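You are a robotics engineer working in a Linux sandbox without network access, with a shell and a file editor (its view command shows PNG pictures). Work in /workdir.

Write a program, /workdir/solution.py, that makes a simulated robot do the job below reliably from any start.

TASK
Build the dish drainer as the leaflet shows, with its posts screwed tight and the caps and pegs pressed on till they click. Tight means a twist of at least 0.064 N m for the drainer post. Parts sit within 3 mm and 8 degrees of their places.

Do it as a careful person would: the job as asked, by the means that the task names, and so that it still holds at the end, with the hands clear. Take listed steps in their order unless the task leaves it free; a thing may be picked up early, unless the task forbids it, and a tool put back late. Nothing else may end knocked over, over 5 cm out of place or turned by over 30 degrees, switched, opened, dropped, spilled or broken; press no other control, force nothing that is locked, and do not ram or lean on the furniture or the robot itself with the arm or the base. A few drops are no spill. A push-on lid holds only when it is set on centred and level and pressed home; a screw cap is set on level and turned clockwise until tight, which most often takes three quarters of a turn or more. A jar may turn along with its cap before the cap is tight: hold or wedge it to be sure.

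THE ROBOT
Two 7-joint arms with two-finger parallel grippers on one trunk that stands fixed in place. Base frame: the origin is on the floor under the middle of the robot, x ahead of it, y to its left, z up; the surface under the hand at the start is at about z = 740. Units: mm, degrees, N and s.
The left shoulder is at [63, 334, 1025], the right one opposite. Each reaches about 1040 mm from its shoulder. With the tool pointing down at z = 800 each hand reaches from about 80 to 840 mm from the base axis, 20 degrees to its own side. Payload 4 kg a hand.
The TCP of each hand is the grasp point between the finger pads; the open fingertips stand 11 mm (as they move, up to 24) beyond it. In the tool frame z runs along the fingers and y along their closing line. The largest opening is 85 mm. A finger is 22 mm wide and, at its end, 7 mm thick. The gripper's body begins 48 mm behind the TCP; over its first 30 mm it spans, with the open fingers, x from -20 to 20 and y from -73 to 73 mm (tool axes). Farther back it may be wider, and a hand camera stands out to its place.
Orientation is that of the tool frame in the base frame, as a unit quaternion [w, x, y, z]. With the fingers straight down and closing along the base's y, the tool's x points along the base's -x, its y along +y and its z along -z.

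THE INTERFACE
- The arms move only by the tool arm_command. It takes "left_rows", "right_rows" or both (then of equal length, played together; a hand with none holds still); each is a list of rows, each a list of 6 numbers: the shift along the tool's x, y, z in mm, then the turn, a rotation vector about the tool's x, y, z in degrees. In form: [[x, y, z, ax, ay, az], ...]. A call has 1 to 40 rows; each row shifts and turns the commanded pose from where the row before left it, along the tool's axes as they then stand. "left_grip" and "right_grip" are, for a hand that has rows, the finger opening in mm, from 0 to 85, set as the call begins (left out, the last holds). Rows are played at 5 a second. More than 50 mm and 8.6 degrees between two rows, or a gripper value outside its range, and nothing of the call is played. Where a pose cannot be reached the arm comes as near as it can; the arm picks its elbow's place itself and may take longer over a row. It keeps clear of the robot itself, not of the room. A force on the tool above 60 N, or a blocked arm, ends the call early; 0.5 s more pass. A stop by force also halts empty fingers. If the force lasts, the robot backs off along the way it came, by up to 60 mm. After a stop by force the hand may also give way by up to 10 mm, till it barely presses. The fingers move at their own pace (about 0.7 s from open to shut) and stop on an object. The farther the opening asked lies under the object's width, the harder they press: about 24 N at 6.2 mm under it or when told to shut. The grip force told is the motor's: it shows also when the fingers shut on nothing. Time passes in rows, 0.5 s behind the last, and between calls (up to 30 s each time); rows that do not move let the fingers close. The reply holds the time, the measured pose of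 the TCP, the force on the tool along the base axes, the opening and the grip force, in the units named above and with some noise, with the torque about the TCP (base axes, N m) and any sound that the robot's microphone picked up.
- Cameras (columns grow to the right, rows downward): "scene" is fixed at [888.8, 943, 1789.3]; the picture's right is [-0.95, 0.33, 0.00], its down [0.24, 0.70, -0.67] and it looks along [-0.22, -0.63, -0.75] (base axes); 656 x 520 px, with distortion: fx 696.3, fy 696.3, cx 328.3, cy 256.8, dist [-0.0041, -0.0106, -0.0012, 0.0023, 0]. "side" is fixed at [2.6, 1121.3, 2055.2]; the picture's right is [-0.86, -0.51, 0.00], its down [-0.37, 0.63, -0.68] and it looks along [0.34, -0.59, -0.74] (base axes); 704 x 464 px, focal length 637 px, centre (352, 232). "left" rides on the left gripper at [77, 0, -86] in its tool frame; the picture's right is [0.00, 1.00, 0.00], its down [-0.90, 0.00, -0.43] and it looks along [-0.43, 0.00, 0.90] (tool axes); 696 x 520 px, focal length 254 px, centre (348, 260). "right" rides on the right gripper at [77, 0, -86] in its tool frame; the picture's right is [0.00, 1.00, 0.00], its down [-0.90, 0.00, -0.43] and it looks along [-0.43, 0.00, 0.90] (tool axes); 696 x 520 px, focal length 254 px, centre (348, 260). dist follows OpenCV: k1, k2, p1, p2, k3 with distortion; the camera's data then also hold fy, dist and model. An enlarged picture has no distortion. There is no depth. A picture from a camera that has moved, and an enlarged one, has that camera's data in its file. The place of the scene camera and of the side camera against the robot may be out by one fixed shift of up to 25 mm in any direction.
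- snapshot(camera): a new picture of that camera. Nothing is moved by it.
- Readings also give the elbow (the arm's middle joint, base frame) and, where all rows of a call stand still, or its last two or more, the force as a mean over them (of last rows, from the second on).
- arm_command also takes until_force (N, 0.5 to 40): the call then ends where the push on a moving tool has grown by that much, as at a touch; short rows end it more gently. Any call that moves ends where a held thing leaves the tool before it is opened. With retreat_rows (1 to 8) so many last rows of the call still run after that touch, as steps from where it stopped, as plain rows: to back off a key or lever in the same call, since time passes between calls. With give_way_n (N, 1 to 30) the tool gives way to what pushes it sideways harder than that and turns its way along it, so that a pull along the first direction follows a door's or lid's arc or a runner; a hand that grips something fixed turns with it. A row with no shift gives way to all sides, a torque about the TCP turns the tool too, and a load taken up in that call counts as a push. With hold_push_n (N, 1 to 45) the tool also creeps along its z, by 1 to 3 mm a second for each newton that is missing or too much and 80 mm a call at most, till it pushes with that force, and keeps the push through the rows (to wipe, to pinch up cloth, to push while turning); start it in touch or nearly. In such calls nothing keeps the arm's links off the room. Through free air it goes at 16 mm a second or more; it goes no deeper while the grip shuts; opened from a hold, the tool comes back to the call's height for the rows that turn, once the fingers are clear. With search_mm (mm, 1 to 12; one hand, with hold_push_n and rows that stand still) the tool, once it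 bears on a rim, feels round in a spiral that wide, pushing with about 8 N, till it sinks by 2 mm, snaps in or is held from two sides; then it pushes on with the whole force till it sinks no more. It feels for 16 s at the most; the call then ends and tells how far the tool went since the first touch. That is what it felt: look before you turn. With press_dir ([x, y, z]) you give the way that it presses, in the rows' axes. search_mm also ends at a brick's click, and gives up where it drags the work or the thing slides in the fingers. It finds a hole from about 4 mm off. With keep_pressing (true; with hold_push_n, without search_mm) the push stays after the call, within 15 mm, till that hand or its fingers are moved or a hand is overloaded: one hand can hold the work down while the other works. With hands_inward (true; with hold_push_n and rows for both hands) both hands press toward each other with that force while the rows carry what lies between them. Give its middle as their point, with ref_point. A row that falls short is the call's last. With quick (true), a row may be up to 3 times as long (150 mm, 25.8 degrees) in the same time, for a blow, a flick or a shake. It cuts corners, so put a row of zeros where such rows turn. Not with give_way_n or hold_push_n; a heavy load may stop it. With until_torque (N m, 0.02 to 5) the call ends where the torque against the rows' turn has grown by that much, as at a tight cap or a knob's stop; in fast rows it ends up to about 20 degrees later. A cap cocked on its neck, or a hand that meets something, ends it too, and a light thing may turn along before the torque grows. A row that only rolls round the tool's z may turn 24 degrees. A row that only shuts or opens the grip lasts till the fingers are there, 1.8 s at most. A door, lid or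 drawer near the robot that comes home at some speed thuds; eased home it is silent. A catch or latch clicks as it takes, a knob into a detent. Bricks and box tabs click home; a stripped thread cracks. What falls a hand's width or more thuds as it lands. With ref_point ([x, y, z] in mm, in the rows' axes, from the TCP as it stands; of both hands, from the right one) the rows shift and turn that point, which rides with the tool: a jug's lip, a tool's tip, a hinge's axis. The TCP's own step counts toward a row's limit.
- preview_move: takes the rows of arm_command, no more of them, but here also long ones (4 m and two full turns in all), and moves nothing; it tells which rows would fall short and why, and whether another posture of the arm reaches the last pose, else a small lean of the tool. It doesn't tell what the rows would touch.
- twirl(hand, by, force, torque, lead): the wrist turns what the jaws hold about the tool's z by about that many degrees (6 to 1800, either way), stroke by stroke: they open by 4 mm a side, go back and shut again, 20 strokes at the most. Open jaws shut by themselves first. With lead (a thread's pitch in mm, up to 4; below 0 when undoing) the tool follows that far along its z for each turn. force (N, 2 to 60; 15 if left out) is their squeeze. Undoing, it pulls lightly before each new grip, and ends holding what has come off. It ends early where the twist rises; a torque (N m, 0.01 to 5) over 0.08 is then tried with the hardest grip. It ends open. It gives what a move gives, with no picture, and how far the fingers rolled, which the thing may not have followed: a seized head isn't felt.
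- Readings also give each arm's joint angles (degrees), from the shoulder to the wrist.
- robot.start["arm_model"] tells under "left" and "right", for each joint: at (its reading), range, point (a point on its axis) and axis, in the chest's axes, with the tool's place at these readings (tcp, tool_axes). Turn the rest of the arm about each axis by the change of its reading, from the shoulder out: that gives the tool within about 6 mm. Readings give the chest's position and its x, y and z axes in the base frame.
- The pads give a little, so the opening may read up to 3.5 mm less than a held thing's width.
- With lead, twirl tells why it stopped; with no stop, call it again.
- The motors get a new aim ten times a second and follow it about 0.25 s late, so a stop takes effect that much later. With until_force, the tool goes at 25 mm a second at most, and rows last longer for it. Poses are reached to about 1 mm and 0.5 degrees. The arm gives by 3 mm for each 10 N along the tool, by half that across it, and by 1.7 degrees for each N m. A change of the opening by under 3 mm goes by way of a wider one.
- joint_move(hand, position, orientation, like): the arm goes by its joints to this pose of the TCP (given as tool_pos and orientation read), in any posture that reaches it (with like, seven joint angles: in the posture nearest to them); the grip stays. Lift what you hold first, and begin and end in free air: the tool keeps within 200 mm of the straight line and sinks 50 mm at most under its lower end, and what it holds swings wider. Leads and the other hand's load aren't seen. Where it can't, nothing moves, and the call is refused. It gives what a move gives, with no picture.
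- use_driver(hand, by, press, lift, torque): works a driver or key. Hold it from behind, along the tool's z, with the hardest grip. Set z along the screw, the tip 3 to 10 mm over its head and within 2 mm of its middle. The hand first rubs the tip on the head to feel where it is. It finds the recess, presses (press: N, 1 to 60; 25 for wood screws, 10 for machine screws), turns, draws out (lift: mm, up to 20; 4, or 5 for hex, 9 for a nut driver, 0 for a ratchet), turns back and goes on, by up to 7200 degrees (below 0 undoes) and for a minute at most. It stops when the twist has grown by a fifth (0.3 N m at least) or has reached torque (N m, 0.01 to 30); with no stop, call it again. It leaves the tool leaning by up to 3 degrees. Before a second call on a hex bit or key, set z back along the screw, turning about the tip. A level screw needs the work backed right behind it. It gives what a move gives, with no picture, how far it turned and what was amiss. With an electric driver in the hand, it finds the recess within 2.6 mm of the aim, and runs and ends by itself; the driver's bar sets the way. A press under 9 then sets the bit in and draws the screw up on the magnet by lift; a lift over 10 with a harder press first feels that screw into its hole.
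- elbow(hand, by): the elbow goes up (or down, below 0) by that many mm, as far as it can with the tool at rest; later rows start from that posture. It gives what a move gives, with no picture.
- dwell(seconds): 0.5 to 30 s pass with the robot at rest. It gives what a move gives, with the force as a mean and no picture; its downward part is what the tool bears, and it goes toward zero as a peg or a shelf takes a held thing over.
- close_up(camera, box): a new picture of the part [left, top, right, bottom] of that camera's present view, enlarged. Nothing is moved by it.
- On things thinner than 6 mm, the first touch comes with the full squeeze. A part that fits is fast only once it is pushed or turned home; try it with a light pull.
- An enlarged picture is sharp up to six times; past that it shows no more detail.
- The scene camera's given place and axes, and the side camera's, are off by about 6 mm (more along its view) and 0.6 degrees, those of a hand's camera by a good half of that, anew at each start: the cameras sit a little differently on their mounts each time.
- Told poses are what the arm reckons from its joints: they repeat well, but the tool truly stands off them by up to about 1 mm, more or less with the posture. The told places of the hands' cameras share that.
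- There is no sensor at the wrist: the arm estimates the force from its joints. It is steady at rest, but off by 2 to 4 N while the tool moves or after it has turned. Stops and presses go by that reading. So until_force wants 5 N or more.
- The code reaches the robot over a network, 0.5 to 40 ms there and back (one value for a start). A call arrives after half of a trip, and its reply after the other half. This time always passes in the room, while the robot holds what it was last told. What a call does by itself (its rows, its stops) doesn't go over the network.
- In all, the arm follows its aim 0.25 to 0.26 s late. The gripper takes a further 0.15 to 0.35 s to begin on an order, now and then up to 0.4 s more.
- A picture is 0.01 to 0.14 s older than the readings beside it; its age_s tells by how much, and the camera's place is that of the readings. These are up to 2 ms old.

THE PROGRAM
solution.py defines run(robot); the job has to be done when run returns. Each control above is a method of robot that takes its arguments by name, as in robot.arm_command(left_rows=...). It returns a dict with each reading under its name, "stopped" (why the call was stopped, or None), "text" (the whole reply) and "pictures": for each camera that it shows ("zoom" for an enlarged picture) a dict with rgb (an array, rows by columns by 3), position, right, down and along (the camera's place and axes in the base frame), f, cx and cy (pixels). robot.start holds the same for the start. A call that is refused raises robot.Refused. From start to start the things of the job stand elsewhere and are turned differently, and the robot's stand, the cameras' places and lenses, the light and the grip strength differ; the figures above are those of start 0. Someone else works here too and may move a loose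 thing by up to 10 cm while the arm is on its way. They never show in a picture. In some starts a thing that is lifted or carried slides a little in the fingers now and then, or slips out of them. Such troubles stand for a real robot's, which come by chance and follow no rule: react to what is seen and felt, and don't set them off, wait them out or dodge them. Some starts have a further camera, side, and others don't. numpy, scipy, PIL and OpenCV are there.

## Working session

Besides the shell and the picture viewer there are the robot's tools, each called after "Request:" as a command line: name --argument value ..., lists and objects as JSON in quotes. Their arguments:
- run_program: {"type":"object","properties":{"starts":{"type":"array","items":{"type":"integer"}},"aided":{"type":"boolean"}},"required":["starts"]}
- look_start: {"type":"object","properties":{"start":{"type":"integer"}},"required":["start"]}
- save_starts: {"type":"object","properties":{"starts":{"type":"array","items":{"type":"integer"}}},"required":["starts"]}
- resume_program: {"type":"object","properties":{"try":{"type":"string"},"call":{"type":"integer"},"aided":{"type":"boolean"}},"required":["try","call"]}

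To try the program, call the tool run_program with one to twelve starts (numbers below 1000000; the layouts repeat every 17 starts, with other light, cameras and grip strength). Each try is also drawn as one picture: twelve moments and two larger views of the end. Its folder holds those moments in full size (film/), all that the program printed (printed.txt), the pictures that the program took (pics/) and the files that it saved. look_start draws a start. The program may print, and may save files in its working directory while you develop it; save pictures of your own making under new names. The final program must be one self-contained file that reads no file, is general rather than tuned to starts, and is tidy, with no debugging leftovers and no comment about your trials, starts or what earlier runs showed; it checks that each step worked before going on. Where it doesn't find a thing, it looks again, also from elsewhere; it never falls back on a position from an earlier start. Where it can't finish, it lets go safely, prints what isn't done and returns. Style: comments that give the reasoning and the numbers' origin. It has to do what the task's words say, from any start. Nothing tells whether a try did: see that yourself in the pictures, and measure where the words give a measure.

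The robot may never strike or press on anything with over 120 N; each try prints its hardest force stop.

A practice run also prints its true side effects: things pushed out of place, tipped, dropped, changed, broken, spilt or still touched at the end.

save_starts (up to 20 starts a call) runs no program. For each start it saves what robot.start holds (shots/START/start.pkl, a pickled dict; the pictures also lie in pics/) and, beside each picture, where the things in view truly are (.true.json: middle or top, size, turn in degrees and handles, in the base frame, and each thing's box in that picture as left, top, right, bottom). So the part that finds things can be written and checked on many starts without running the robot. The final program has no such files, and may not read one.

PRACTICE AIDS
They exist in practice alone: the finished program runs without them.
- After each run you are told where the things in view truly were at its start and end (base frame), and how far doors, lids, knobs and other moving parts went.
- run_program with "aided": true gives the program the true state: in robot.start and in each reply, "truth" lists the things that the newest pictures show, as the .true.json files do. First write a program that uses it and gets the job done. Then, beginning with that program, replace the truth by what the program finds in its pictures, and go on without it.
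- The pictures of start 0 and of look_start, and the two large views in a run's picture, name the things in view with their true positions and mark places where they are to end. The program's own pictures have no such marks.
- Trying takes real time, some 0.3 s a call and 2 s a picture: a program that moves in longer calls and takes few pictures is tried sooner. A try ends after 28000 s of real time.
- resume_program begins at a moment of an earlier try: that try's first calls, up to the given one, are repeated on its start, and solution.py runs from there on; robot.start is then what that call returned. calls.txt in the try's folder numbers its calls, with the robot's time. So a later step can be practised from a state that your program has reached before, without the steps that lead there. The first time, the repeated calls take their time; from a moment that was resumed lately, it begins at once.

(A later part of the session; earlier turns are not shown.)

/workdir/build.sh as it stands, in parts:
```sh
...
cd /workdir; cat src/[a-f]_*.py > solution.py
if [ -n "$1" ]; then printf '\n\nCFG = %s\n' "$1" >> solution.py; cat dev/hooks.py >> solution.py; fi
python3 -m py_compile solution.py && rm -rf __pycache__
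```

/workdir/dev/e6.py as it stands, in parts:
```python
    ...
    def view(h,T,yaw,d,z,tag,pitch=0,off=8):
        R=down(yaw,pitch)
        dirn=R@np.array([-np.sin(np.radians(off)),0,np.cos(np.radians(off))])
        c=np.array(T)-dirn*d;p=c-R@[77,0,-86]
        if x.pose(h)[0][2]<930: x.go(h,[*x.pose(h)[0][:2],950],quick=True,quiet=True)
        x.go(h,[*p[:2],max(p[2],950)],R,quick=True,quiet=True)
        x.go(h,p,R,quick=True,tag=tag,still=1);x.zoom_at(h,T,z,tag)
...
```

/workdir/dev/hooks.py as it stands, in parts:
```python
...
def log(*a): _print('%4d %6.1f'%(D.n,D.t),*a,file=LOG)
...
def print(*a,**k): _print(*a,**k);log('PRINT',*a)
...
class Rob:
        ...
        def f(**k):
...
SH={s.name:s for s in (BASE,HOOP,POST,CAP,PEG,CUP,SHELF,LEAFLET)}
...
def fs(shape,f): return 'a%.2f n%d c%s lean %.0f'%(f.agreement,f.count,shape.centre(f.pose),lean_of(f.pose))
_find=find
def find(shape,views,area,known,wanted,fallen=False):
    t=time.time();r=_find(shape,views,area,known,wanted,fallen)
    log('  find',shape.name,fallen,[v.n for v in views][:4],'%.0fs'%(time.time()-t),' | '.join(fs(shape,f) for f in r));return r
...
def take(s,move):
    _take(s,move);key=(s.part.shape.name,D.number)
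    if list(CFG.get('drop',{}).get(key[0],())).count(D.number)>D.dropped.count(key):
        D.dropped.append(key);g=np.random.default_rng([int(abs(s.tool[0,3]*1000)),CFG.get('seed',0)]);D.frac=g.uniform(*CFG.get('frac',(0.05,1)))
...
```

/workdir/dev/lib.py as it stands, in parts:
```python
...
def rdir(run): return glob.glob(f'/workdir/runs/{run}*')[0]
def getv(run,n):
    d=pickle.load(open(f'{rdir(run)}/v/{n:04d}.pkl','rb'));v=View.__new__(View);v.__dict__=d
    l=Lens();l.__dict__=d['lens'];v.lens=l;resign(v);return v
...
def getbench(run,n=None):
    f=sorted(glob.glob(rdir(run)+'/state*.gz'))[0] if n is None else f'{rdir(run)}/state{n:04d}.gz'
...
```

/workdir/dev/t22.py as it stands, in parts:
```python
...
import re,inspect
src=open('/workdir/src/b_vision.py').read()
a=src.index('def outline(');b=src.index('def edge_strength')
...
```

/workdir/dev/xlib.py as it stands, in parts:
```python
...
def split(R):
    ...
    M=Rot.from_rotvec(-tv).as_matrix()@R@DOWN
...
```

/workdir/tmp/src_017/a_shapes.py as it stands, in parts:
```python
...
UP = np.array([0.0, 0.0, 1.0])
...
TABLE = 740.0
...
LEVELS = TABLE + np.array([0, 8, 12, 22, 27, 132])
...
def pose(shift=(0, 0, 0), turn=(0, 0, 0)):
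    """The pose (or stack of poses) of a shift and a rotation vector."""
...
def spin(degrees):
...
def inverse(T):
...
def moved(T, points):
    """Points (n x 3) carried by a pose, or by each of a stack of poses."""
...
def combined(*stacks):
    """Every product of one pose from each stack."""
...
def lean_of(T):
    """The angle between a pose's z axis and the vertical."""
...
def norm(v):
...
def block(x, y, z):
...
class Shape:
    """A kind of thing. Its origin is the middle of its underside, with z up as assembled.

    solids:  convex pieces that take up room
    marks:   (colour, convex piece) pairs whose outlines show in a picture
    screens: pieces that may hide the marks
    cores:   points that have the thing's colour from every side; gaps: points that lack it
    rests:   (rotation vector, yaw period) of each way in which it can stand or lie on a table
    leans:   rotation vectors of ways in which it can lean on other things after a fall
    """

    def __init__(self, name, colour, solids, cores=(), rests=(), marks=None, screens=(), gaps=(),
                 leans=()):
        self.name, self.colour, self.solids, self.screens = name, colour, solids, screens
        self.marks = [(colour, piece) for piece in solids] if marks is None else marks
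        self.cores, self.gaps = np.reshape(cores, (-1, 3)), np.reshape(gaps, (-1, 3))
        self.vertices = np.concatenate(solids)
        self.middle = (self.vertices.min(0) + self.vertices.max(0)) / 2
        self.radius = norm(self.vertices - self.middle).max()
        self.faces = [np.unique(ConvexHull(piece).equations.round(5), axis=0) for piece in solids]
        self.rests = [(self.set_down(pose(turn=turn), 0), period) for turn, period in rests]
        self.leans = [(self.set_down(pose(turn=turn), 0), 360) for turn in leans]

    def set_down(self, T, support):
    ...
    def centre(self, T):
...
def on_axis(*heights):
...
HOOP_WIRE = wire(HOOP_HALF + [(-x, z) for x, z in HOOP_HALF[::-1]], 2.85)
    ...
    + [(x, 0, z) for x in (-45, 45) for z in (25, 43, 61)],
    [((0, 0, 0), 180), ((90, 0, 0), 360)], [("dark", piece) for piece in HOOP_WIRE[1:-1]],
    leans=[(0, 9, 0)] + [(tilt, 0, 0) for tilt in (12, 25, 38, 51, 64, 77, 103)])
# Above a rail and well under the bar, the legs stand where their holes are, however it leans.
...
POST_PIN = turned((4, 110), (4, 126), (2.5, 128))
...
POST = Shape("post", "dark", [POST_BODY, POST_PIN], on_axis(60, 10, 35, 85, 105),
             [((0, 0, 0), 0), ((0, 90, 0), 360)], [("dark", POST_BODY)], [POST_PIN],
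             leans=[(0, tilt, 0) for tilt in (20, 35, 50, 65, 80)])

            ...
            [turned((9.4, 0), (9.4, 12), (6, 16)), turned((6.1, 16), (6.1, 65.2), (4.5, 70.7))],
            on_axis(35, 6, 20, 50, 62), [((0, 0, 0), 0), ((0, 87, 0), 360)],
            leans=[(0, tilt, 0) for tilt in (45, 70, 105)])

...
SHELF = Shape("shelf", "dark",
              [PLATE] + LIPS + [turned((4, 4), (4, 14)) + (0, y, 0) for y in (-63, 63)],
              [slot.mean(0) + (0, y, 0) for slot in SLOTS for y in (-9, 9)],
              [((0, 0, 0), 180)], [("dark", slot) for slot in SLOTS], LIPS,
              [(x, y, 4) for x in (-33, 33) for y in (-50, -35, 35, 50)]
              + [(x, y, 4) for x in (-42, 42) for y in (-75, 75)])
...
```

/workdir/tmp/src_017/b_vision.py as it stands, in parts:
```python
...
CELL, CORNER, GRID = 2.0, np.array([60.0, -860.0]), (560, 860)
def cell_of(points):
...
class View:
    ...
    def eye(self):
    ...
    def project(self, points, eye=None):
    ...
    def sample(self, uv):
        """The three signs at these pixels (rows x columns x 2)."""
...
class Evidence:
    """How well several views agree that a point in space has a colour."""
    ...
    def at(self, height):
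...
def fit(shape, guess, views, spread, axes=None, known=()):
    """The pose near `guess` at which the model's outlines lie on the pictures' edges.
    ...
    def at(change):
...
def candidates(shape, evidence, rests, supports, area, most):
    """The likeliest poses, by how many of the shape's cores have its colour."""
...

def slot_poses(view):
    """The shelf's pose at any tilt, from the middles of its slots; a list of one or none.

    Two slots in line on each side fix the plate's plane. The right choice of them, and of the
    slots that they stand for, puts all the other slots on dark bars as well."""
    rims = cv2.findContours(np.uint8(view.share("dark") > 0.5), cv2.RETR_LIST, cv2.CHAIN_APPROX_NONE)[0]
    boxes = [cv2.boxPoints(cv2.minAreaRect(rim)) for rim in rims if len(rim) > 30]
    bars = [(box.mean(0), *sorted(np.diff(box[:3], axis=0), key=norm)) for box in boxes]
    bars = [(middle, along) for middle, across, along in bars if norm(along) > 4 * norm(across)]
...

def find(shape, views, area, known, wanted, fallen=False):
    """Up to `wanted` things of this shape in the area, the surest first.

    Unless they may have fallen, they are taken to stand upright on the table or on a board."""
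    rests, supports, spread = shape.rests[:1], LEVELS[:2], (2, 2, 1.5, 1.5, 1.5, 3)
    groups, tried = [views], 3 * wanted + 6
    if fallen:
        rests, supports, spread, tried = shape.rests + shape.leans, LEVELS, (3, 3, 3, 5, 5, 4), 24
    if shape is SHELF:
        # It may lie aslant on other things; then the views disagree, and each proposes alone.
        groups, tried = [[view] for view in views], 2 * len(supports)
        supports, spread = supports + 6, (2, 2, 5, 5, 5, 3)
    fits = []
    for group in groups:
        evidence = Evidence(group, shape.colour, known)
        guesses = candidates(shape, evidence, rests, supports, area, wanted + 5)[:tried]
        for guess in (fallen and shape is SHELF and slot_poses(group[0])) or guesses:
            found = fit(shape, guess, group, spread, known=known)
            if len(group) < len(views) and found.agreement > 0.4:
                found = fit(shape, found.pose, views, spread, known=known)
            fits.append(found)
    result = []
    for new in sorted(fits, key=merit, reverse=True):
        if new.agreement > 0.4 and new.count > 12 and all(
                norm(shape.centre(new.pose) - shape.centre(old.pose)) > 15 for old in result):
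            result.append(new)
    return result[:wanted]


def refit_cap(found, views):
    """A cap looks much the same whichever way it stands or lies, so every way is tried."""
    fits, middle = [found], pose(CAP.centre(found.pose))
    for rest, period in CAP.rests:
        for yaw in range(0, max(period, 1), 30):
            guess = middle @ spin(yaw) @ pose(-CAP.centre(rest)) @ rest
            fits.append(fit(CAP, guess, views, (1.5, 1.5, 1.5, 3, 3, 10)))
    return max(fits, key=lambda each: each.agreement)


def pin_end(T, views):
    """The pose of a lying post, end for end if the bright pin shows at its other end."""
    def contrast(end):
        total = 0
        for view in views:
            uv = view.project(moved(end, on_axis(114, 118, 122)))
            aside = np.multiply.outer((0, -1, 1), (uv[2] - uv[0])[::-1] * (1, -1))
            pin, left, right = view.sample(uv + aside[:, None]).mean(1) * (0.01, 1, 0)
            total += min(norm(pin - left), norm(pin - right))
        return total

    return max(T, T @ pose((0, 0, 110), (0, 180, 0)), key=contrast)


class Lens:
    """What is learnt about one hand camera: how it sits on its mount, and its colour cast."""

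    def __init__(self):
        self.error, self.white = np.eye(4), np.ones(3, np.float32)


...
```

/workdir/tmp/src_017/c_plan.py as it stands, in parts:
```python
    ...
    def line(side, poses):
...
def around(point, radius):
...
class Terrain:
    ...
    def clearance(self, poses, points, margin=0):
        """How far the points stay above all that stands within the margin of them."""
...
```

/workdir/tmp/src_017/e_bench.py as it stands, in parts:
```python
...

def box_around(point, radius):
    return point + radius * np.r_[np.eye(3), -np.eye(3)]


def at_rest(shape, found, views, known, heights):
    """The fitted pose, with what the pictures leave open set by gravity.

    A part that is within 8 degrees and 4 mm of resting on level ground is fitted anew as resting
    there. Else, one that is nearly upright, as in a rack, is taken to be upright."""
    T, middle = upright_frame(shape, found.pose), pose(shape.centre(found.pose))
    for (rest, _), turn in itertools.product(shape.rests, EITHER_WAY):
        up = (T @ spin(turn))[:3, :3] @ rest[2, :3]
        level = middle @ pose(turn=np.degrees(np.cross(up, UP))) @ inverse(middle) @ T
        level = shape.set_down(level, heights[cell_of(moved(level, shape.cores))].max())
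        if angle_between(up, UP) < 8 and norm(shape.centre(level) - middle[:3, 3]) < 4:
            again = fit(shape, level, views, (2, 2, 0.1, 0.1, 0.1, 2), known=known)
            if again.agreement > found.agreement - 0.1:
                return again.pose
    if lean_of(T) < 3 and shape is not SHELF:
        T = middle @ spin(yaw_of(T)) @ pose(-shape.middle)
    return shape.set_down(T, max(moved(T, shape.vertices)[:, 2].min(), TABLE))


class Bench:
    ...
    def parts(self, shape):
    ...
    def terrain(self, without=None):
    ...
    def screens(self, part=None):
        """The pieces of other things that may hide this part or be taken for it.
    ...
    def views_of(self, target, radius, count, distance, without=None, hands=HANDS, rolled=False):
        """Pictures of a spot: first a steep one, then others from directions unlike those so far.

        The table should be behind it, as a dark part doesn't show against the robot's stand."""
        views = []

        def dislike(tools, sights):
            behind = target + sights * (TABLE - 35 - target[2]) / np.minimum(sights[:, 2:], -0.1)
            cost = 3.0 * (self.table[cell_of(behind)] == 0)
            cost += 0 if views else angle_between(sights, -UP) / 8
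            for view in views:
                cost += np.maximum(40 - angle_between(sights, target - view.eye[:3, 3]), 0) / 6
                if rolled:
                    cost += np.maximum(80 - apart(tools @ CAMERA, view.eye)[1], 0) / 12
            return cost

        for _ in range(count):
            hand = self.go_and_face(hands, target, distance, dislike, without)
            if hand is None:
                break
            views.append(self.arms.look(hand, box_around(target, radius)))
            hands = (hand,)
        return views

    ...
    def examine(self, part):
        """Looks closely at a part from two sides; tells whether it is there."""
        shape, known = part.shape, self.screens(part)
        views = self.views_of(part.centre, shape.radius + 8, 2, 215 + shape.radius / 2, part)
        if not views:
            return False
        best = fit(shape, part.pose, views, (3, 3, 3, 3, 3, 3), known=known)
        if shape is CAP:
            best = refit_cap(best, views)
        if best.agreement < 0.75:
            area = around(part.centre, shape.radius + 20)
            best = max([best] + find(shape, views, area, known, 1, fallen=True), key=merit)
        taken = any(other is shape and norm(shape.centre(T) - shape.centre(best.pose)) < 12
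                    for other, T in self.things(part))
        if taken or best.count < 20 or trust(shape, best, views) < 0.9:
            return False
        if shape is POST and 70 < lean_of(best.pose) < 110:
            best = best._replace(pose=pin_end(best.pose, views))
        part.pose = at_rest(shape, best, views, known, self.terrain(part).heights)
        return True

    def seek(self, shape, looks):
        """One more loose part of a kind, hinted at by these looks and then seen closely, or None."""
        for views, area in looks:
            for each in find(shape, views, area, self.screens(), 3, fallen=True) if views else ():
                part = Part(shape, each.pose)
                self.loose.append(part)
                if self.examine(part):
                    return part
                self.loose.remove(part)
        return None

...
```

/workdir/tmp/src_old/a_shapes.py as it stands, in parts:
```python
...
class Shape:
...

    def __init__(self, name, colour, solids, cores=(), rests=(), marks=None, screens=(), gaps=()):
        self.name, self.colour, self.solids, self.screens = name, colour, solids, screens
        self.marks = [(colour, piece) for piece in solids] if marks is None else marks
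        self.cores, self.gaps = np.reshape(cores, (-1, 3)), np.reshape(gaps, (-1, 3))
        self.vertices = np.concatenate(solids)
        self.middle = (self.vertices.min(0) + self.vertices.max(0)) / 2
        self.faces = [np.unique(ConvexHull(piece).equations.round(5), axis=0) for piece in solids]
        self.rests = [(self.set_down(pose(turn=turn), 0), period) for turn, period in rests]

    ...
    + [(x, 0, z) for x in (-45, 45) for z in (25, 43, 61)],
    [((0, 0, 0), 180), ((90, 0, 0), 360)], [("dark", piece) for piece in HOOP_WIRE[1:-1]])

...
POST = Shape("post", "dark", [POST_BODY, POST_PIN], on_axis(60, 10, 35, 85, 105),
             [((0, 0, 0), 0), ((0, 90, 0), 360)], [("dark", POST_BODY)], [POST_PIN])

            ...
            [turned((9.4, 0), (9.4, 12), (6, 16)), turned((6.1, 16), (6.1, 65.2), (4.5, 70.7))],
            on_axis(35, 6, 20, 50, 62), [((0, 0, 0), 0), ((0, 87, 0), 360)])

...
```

View /workdir/tmp/a.png

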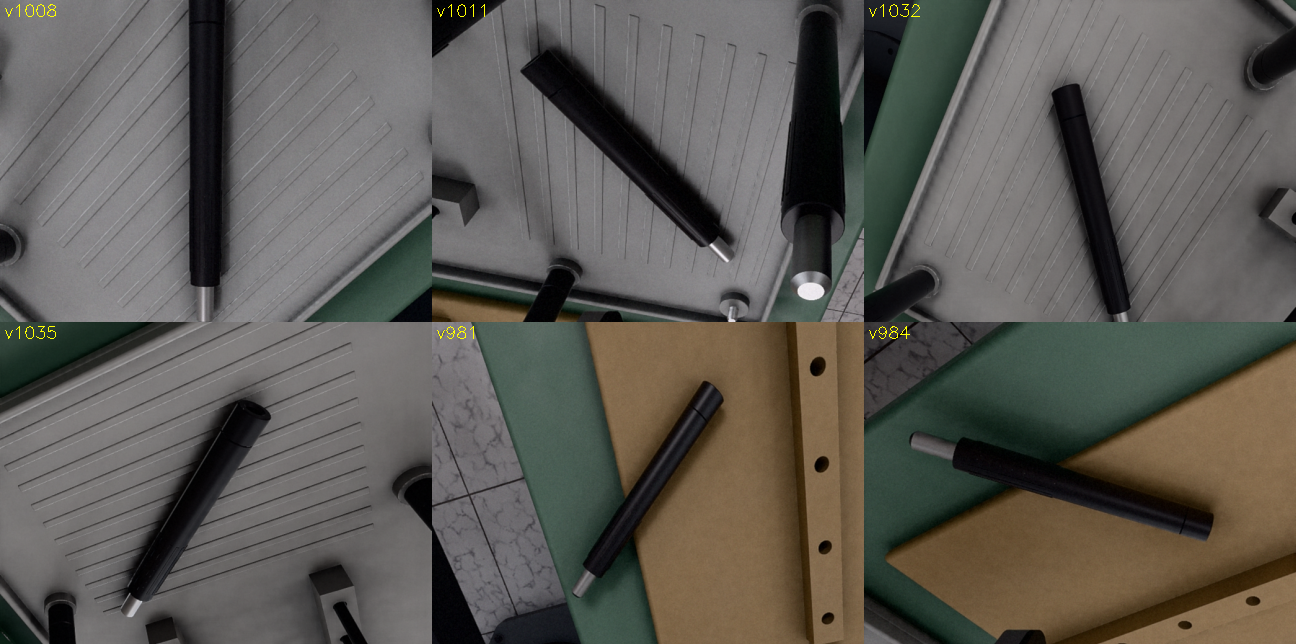

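```bash
cd /workdir && python3 - <<'EOF'
def sub(path, old, new):
    s=open(path).read()
    assert s.count(old)==1,(path,old,s.count(old))
    open(path,'w').write(s.replace(old,new))
A='src/a_shapes.py';B='src/b_vision.py';E='src/e_bench.py'
sub(A,"""    cores:   points that have the thing's colour from every side; gaps: points that lack it
""","""    cores:   points that have the thing's colour from every side; gaps: points that lack it
""")
sub(A,"""    leans:   rotation vectors of ways in which it can lean on other things after a fall
""","")
sub(A,"""marks=None, screens=(), gaps=(),
                 leans=()):""","""marks=None, screens=(), gaps=()):""")
sub(A,"""        self.leans = [(self.set_down(pose(turn=turn), 0), 360) for turn in leans]
""","")
sub(A,"""[("dark", piece) for piece in HOOP_WIRE[1:-1]],
    leans=[(0, 9, 0)] + [(tilt, 0, 0) for tilt in (12, 25, 38, 51, 64, 77, 103)])""","""[("dark", piece) for piece in HOOP_WIRE[1:-1]])""")
sub(A,"""[POST_PIN],
             leans=[(0, tilt, 0) for tilt in (20, 35, 50, 65, 80)])""","""[POST_PIN])""")
sub(A,"""((0, 87, 0), 360)],
            leans=[(0, tilt, 0) for tilt in (45, 70, 105)])""","""((0, 87, 0), 360)])""")
sub(B,'''def slot_poses(view):''','''def tumbled(shape, evidence, area, heights):
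    """The likeliest poses at any tilt that touch the ground, whose heights are given.

    The line through the shape's first cores is sought first, and then the turn about it."""
    levels = np.arange(TABLE + 2, TABLE + 200, 4)
    space = np.array([evidence.at(level) * area for level in levels]).ravel()
    strides = np.array([GRID[1], 1, GRID[0] * GRID[1]])

    def mean_at(spots, offsets):
        steps = np.rint(offsets / (CELL, CELL, 4)).astype(int) @ strides
        return sum(space.take(spots[:, None] + steps[..., k], mode="clip")
                   for k in range(steps.shape[-1])) / steps.shape[-1]

    # A frame at the first core, with z along the line. Steps of 6 degrees miss by 3 mm at most.
    along = (shape.cores[1] - shape.cores[0]) / norm(shape.cores[1] - shape.cores[0])
    frame = inverse(pose(shape.cores[0], 90 * np.cross(UP, along)))
    cores, turns = moved(frame, shape.cores), spin(np.arange(0, 360, 3.0))
    aims = combined(turns[::2], pose(turn=[(0, tilt, 0) for tilt in range(0, 181, 6)]))
    spots = np.flatnonzero(space > 0.5)
    spots = spots[np.argsort(-space[spots], kind="stable")[:6000]]
    scores = mean_at(spots, moved(aims, cores[norm(cores[:, :2]) < 0.1]))
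    keep = np.argsort(-scores.max(1))[:1500]
    spots, poses = spots[keep], aims[scores[keep].argmax(1), None] @ turns
    scores = mean_at(spots, moved(poses, cores))
    layers, rows, columns = np.unravel_index(spots, (len(levels), *GRID))
    poses = (pose(np.c_[CORNER + CELL * np.c_[rows, columns], levels[layers]])
             @ poses[np.arange(len(spots)), scores.argmax(1)] @ frame)
    found = []
    for T in poses[np.argsort(-scores.max(1))]:
        points = moved(T, np.r_[shape.vertices, shape.cores])
        if (points[:, 2] - heights[cell_of(points)]).min() < 12 and all(
                norm(shape.centre(T) - shape.centre(old)) > 12 for old in found):
            found.append(T)
    return found


def slot_poses(view):''')
s=open(B).read();a=s.index("def find(shape");b=s.index("def refit_cap")
s=s[:a]+'''def find(shape, views, area, known, wanted, heights=None):
    """Up to `wanted` things of this shape in the area, the surest first. They are taken to stand
    on the table or on a board, or, with a map of heights, to have fallen anywhere on that."""
    rests, supports, spread = shape.rests[:1], LEVELS[:2], (2, 2, 1.5, 1.5, 1.5, 3)
    groups, tried, fallen = [views], 3 * wanted + 6, heights is not None
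    if fallen:
        rests, supports, spread, tried = shape.rests, LEVELS, (3, 3, 3, 5, 5, 4), 10
    if shape is SHELF:
        # It may lie aslant on other things; then the views disagree, and each proposes alone.
        groups, tried = [[view] for view in views], 2 * len(supports)
        supports, spread = supports + 6, (2, 2, 5, 5, 5, 3)
    fits = []
    for group in groups:
        evidence = Evidence(group, shape.colour, known)
        guesses = candidates(shape, evidence, rests, supports, area, wanted + 5)[:tried]
        if fallen and shape is SHELF:
            guesses = slot_poses(group[0]) or guesses
        elif fallen:
            guesses += tumbled(shape, evidence, area, heights)[:14]
        for guess in guesses:
            found = fit(shape, guess, group, spread, known=known)
            if len(group) < len(views) and found.agreement > 0.4:
                found = fit(shape, found.pose, views, spread, known=known)
            fits.append(found)
    result = []
    for new in sorted(fits, key=merit, reverse=True):
        if new.agreement > 0.4 and new.count > 12 and all(
                norm(shape.centre(new.pose) - shape.centre(old.pose)) > 15 for old in result):
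            result.append(new)
    return result[:wanted]


'''+s[b:]
a=s.index("def pin_end");b=s.index("class Lens")
s=s[:a]+'''def pin_end(T, views):
    """The pose of a lying post, end for end if the bright pin shows clearly better there."""
    def contrast(view, end):
        uv = view.project(moved(end, on_axis(114, 118, 122)))
        aside = np.multiply.outer((0, -1, 1), (uv[2] - uv[0])[::-1] * (1, -1))
        pin, left, right = view.sample(uv + aside[:, None]).mean(1) * (0.01, 1, 0)
        return min(norm(pin - left), norm(pin - right))

    def shows_both(view):
        uv = view.project(moved(T, on_axis(-12, 122)))
        return ((uv > 0) & (uv < view.size)).all()

    flipped = T @ pose((0, 0, 110), (0, 180, 0))
    here, there = (sum(contrast(view, end) for view in filter(shows_both, views)) for end in (T, flipped))
    return flipped if there > 1.2 * here else T


'''+s[b:]
open(B,'w').write(s)
sub(E,'''def box_around(point, radius):
    return point + radius * np.r_[np.eye(3), -np.eye(3)]
''','''def ball_around(point, radius):
    directions = block(*[(-1, 0, 1)] * 3)
    return point + radius * directions / np.maximum(norm(directions), 1)[:, None]
''')
sub(E,"box_around(target, radius)","ball_around(target, radius)")
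sub(E,"""        shape, known = part.shape, self.screens(part)
        views = self.views_of(""","""        shape, known, heights = part.shape, self.screens(part), self.terrain(part).heights
        views = self.views_of(""")
sub(E,"known, 1, fallen=True), key=merit)","known, 1, heights), key=merit)")
sub(E,"views, known, self.terrain(part).heights)","views, known, heights)")
sub(E,"""            for each in find(shape, views, area, self.screens(), 3, fallen=True) if views else ():
""","""            heights = self.terrain().heights
            for each in find(shape, views, area, self.screens(), 3, heights) if views else ():
""")
H='dev/hooks.py'
sub(H,"def find(shape,views,area,known,wanted,fallen=False):","def find(shape,views,area,known,wanted,heights=None):")
sub(H,"r=_find(shape,views,area,known,wanted,fallen)","fallen=heights is not None;r=_find(shape,views,area,known,wanted,heights)")
EOF
cat > dev/t48.py <<'EOF'
# re-does the nearby searches of a run with the present finder
exec(open('/workdir/dev/lib.py').read());import re
for run in sys.argv[1:]:
    L=open(rdir(run)+'/log.txt').read().split('\n');states=sorted(int(f[-7:-3]) for f in glob.glob(rdir(run)+'/state*'))
    for i,l in enumerate(L):
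        m=re.match(r'\s*(\d+).*find (\w+) True \[(\d+), (\d+), (\d+)\] (\d+)s (.*)',l)
        if not m or m[2]=='shelf': continue
        n=int(m[1]);shape=SH[m[2]];b=getbench(run,max(s for s in states if s<=n));V=[getv(run,int(m[k])) for k in (3,4,5)]
        mid=np.mean([v.eye[:3,3]+350*(inverse(v.eye)[:3,:3].T@(lambda r:r/norm(r))(np.r_[(v.size/2-v.centre)/v.focal,1])) for v in V],0)
        ps=b.parts(shape)
        if ps: b.loose.remove(max(ps,key=lambda p:b.terrain(p).clearance(p.pose,shape.vertices)-norm(p.centre[:2]-mid[:2])/10))
        t=time.time();r=find(shape,V,b.table&around(mid,170+shape.radius),b.screens(),3,b.terrain().heights)
        nxt=next((x for x in L[i:] if 'examine True' in x),'')
        print(run,n,shape.name,'%.0fs(%ss)'%(time.time()-t,m[6]),'OLD',m[7][:44].split('|')[0],'NEW',' | '.join('a%.2f n%d %s l%.0f'%(f.agreement,f.count,shape.centre(f.pose).round(),lean_of(f.pose)) for f in r[:2]),'THEN',nxt[29:70],flush=True)
EOF
python3 dev/t48.py 017_start9 017_start2 017_start5 > tmp/o1.txt 2>&1 & python3 dev/t48.py 017_start8 016_start18 ; wait; cat tmp/o1.txt
```

```text
017_start8 114 hoop 7s(8s) OLD a0.73 n220 c[538.3 232.1 755.9] lean 89  NEW a0.71 n216 [538. 232. 756.] l89 | a0.52 n129 [543. 239. 781.] l128 THEN hoop c[538.9 231.6 756.8] lean 88 yaw 142
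017_start8 309 hoop 6s(12s) OLD a0.84 n231 c[452.  146.2 763.1] lean 79  NEW a0.84 n232 [452. 146. 763.] l79 | a0.68 n99 [598.  76. 779.] l56 THEN hoop c[452.5 146.1 762.7] lean 79 yaw 100
017_start8 690 hoop 6s(6s) OLD a0.88 n275 c[363.6 375.9 758.9] lean 98  NEW a0.89 n279 [364. 376. 759.] l98 | a0.52 n86 [518. 252. 773.] l122 THEN hoop c[363.8 376.4 758.4] lean 96 yaw -59
017_start8 978 post 5s(4s) OLD a0.95 n141 c[315.9 390.5 755.2] lean 90  NEW a0.93 n137 [330. 402. 755.] l90 | a0.92 n137 [316. 391. 755.] l90 THEN post c[316.2 390.4 755. ] lean 90 yaw -14
017_start8 1249 post 5s(4s) OLD a0.89 n153 c[397.5  73.2 759.7] lean 90  NEW a0.86 n149 [381.  81. 760.] l90 | a0.84 n144 [397.  73. 760.] l90 THEN post c[381.3  81.2 759.3] lean 90 yaw -36
017_start8 1494 cap 2s(1s) OLD a0.69 n58 c[311.4  28.7 884.2] lean 7 NEW a0.69 n58 [311.  29. 884.] l7 THEN cap c[311.5  28.6 884.3] lean 0 yaw -69 
017_start8 1591 peg 4s(3s) OLD a0.46 n73 c[292.5 116.9 886.7] lean 87  NEW a0.51 n85 [308.  83. 869.] l95 | a0.46 n73 [293. 117. 887.] l87 THEN peg c[364.4  18.4 764.5] lean 101 yaw 25 
016_start18 930 cap 2s(1s) OLD  NEW  THEN cap c[489.5 332.6 750.9] lean 0 yaw 1 
016_start18 1067 cap 2s(1s) OLD a0.76 n44 c[371.4 -48.7 762.8] lean 2 NEW a0.82 n48 [371. -49. 763.] l2 THEN cap c[377.1 -79.6 765.8] lean 0 yaw -1 
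016_start18 1307 cap 1s(1s) OLD  NEW  THEN cap c[605.7 -98.7 750.9] lean 0 yaw -3 
016_start18 1569 peg 3s(3s) OLD a0.57 n61 c[394.4  42.4 756.4] lean 92  NEW a0.47 n64 [394.  42. 756.] l93 THEN peg c[ 308.1 -280.1  899.7] lean 37 yaw -
016_start18 1665 peg 3s(3s) OLD a0.49 n15 c[375.2 -91.4 752.1] lean 110  NEW a0.41 n22 [330. -95. 775.] l18 THEN peg c[384.4 -55.4 791. ] lean 44 yaw -47 
016_start18 1723 peg 4s(4s) OLD a0.49 n42 c[394.3  34.1 757.3] lean 94 NEW a0.46 n43 [395.  35. 754.] l86 THEN peg c[307.1 -98.2 801.1] lean 43 yaw -58 
016_start18 1809 peg 4s(3s) OLD a0.49 n54 c[391.   41.4 748.1] lean 102  NEW a0.44 n47 [393.  42. 752.] l91 | a0.49 n19 [467. -63. 800.] l43 THEN peg c[445.8 -94.  782.7] lean 48 yaw 158 
016_start18 1864 peg 4s(3s) OLD  NEW  THEN peg c[310.2 -99.1 806.9] lean 38 yaw -54 
016_start18 1938 cup 3s(2s) OLD a0.73 n222 c[ 556.9 -220.9  768.2] lean 84 NEW a0.66 n204 [ 557. -221.  768.] l84 THEN cup c[ 557.7 -220.5  767.7] lean 84 yaw 1
016_start18 1980 cup 3s(2s) OLD a0.63 n186 c[ 652.8 -258.   768. ] lean 85 NEW a0.63 n186 [ 653. -258.  768.] l85 THEN cup c[ 653.2 -257.9  768. ] lean 84 yaw 4
017_start9 178 hoop 7s(8s) OLD a0.42 n88 c[443.5  84.9 761.7] lean 84  NEW a0.72 n200 [296.  41. 753.] l90 | a0.53 n117 [ 395. -177.  793.] l164 THEN hoop c[405.2 331.7 787.3] lean 0 yaw -0 
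017_start9 614 hoop 5s(5s) OLD a0.45 n102 c[ 996.8 -712.2  914.5] lean 0 NEW a0.45 n102 [ 997. -712.  914.] l0 THEN 
017_start2 263 hoop 6s(10s) OLD a0.50 n95 c[524.  109.3 798.5] lean 39  NEW a0.66 n144 [407. -93. 774.] l151 | a0.50 n113 [ 417. -149.  742.] l91 THEN hoop c[430.8 377.2 788.5] lean 4 yaw -0 
017_start5 276 post 5s(5s) OLD a0.84 n126 c[407.4 -15.4 817. ] lean 0  NEW a0.83 n124 [407. -15. 817.] l0 | a0.66 n102 [407. -15. 797.] l180 THEN post c[407.4 -15.8 816.2] lean 0 yaw -55 
017_start5 379 post 4s(4s) OLD a0.76 n148 c[506.3 -33.9 766.8] lean 101  NEW a0.75 n144 [508. -16. 770.] l79 | a0.70 n137 [506. -34. 767.] l100 THEN post c[507.5 -16.6 771.3] lean 79 yaw -94
017_start5 543 post 5s(3s) OLD a0.85 n152 c[491.6 137.1 766.6] lean 80  NEW a0.86 n154 [508. 145. 764.] l100 | a0.84 n149 [491. 137. 767.] l80 THEN post c[491.3 137.2 766.5] lean 80 yaw 25 
017_start5 814 cap 2s(1s) OLD a0.73 n40 c[314.3 205.7 760.1] lean 3 NEW a0.99 n46 [328.  23. 880.] l178 | a0.73 n40 [314. 206. 760.] l3 THEN cap c[314.3 205.6 759. ] lean 0 yaw -168 
017_start5 847 cap 2s(1s) OLD a0.75 n38 c[354.5 268.2 759.7] lean 7 NEW a0.75 n38 [355. 268. 760.] l7 THEN cap c[354.3 268.2 759. ] lean 0 yaw 134 
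017_start5 943 peg 4s(3s) OLD a0.83 n85 c[ 410.3 -570.5  776.3] lean 0 NEW a0.83 n85 [ 410. -571.  776.] l0 THEN peg c[ 410.5 -570.9  775.4] lean 0 yaw 61
```

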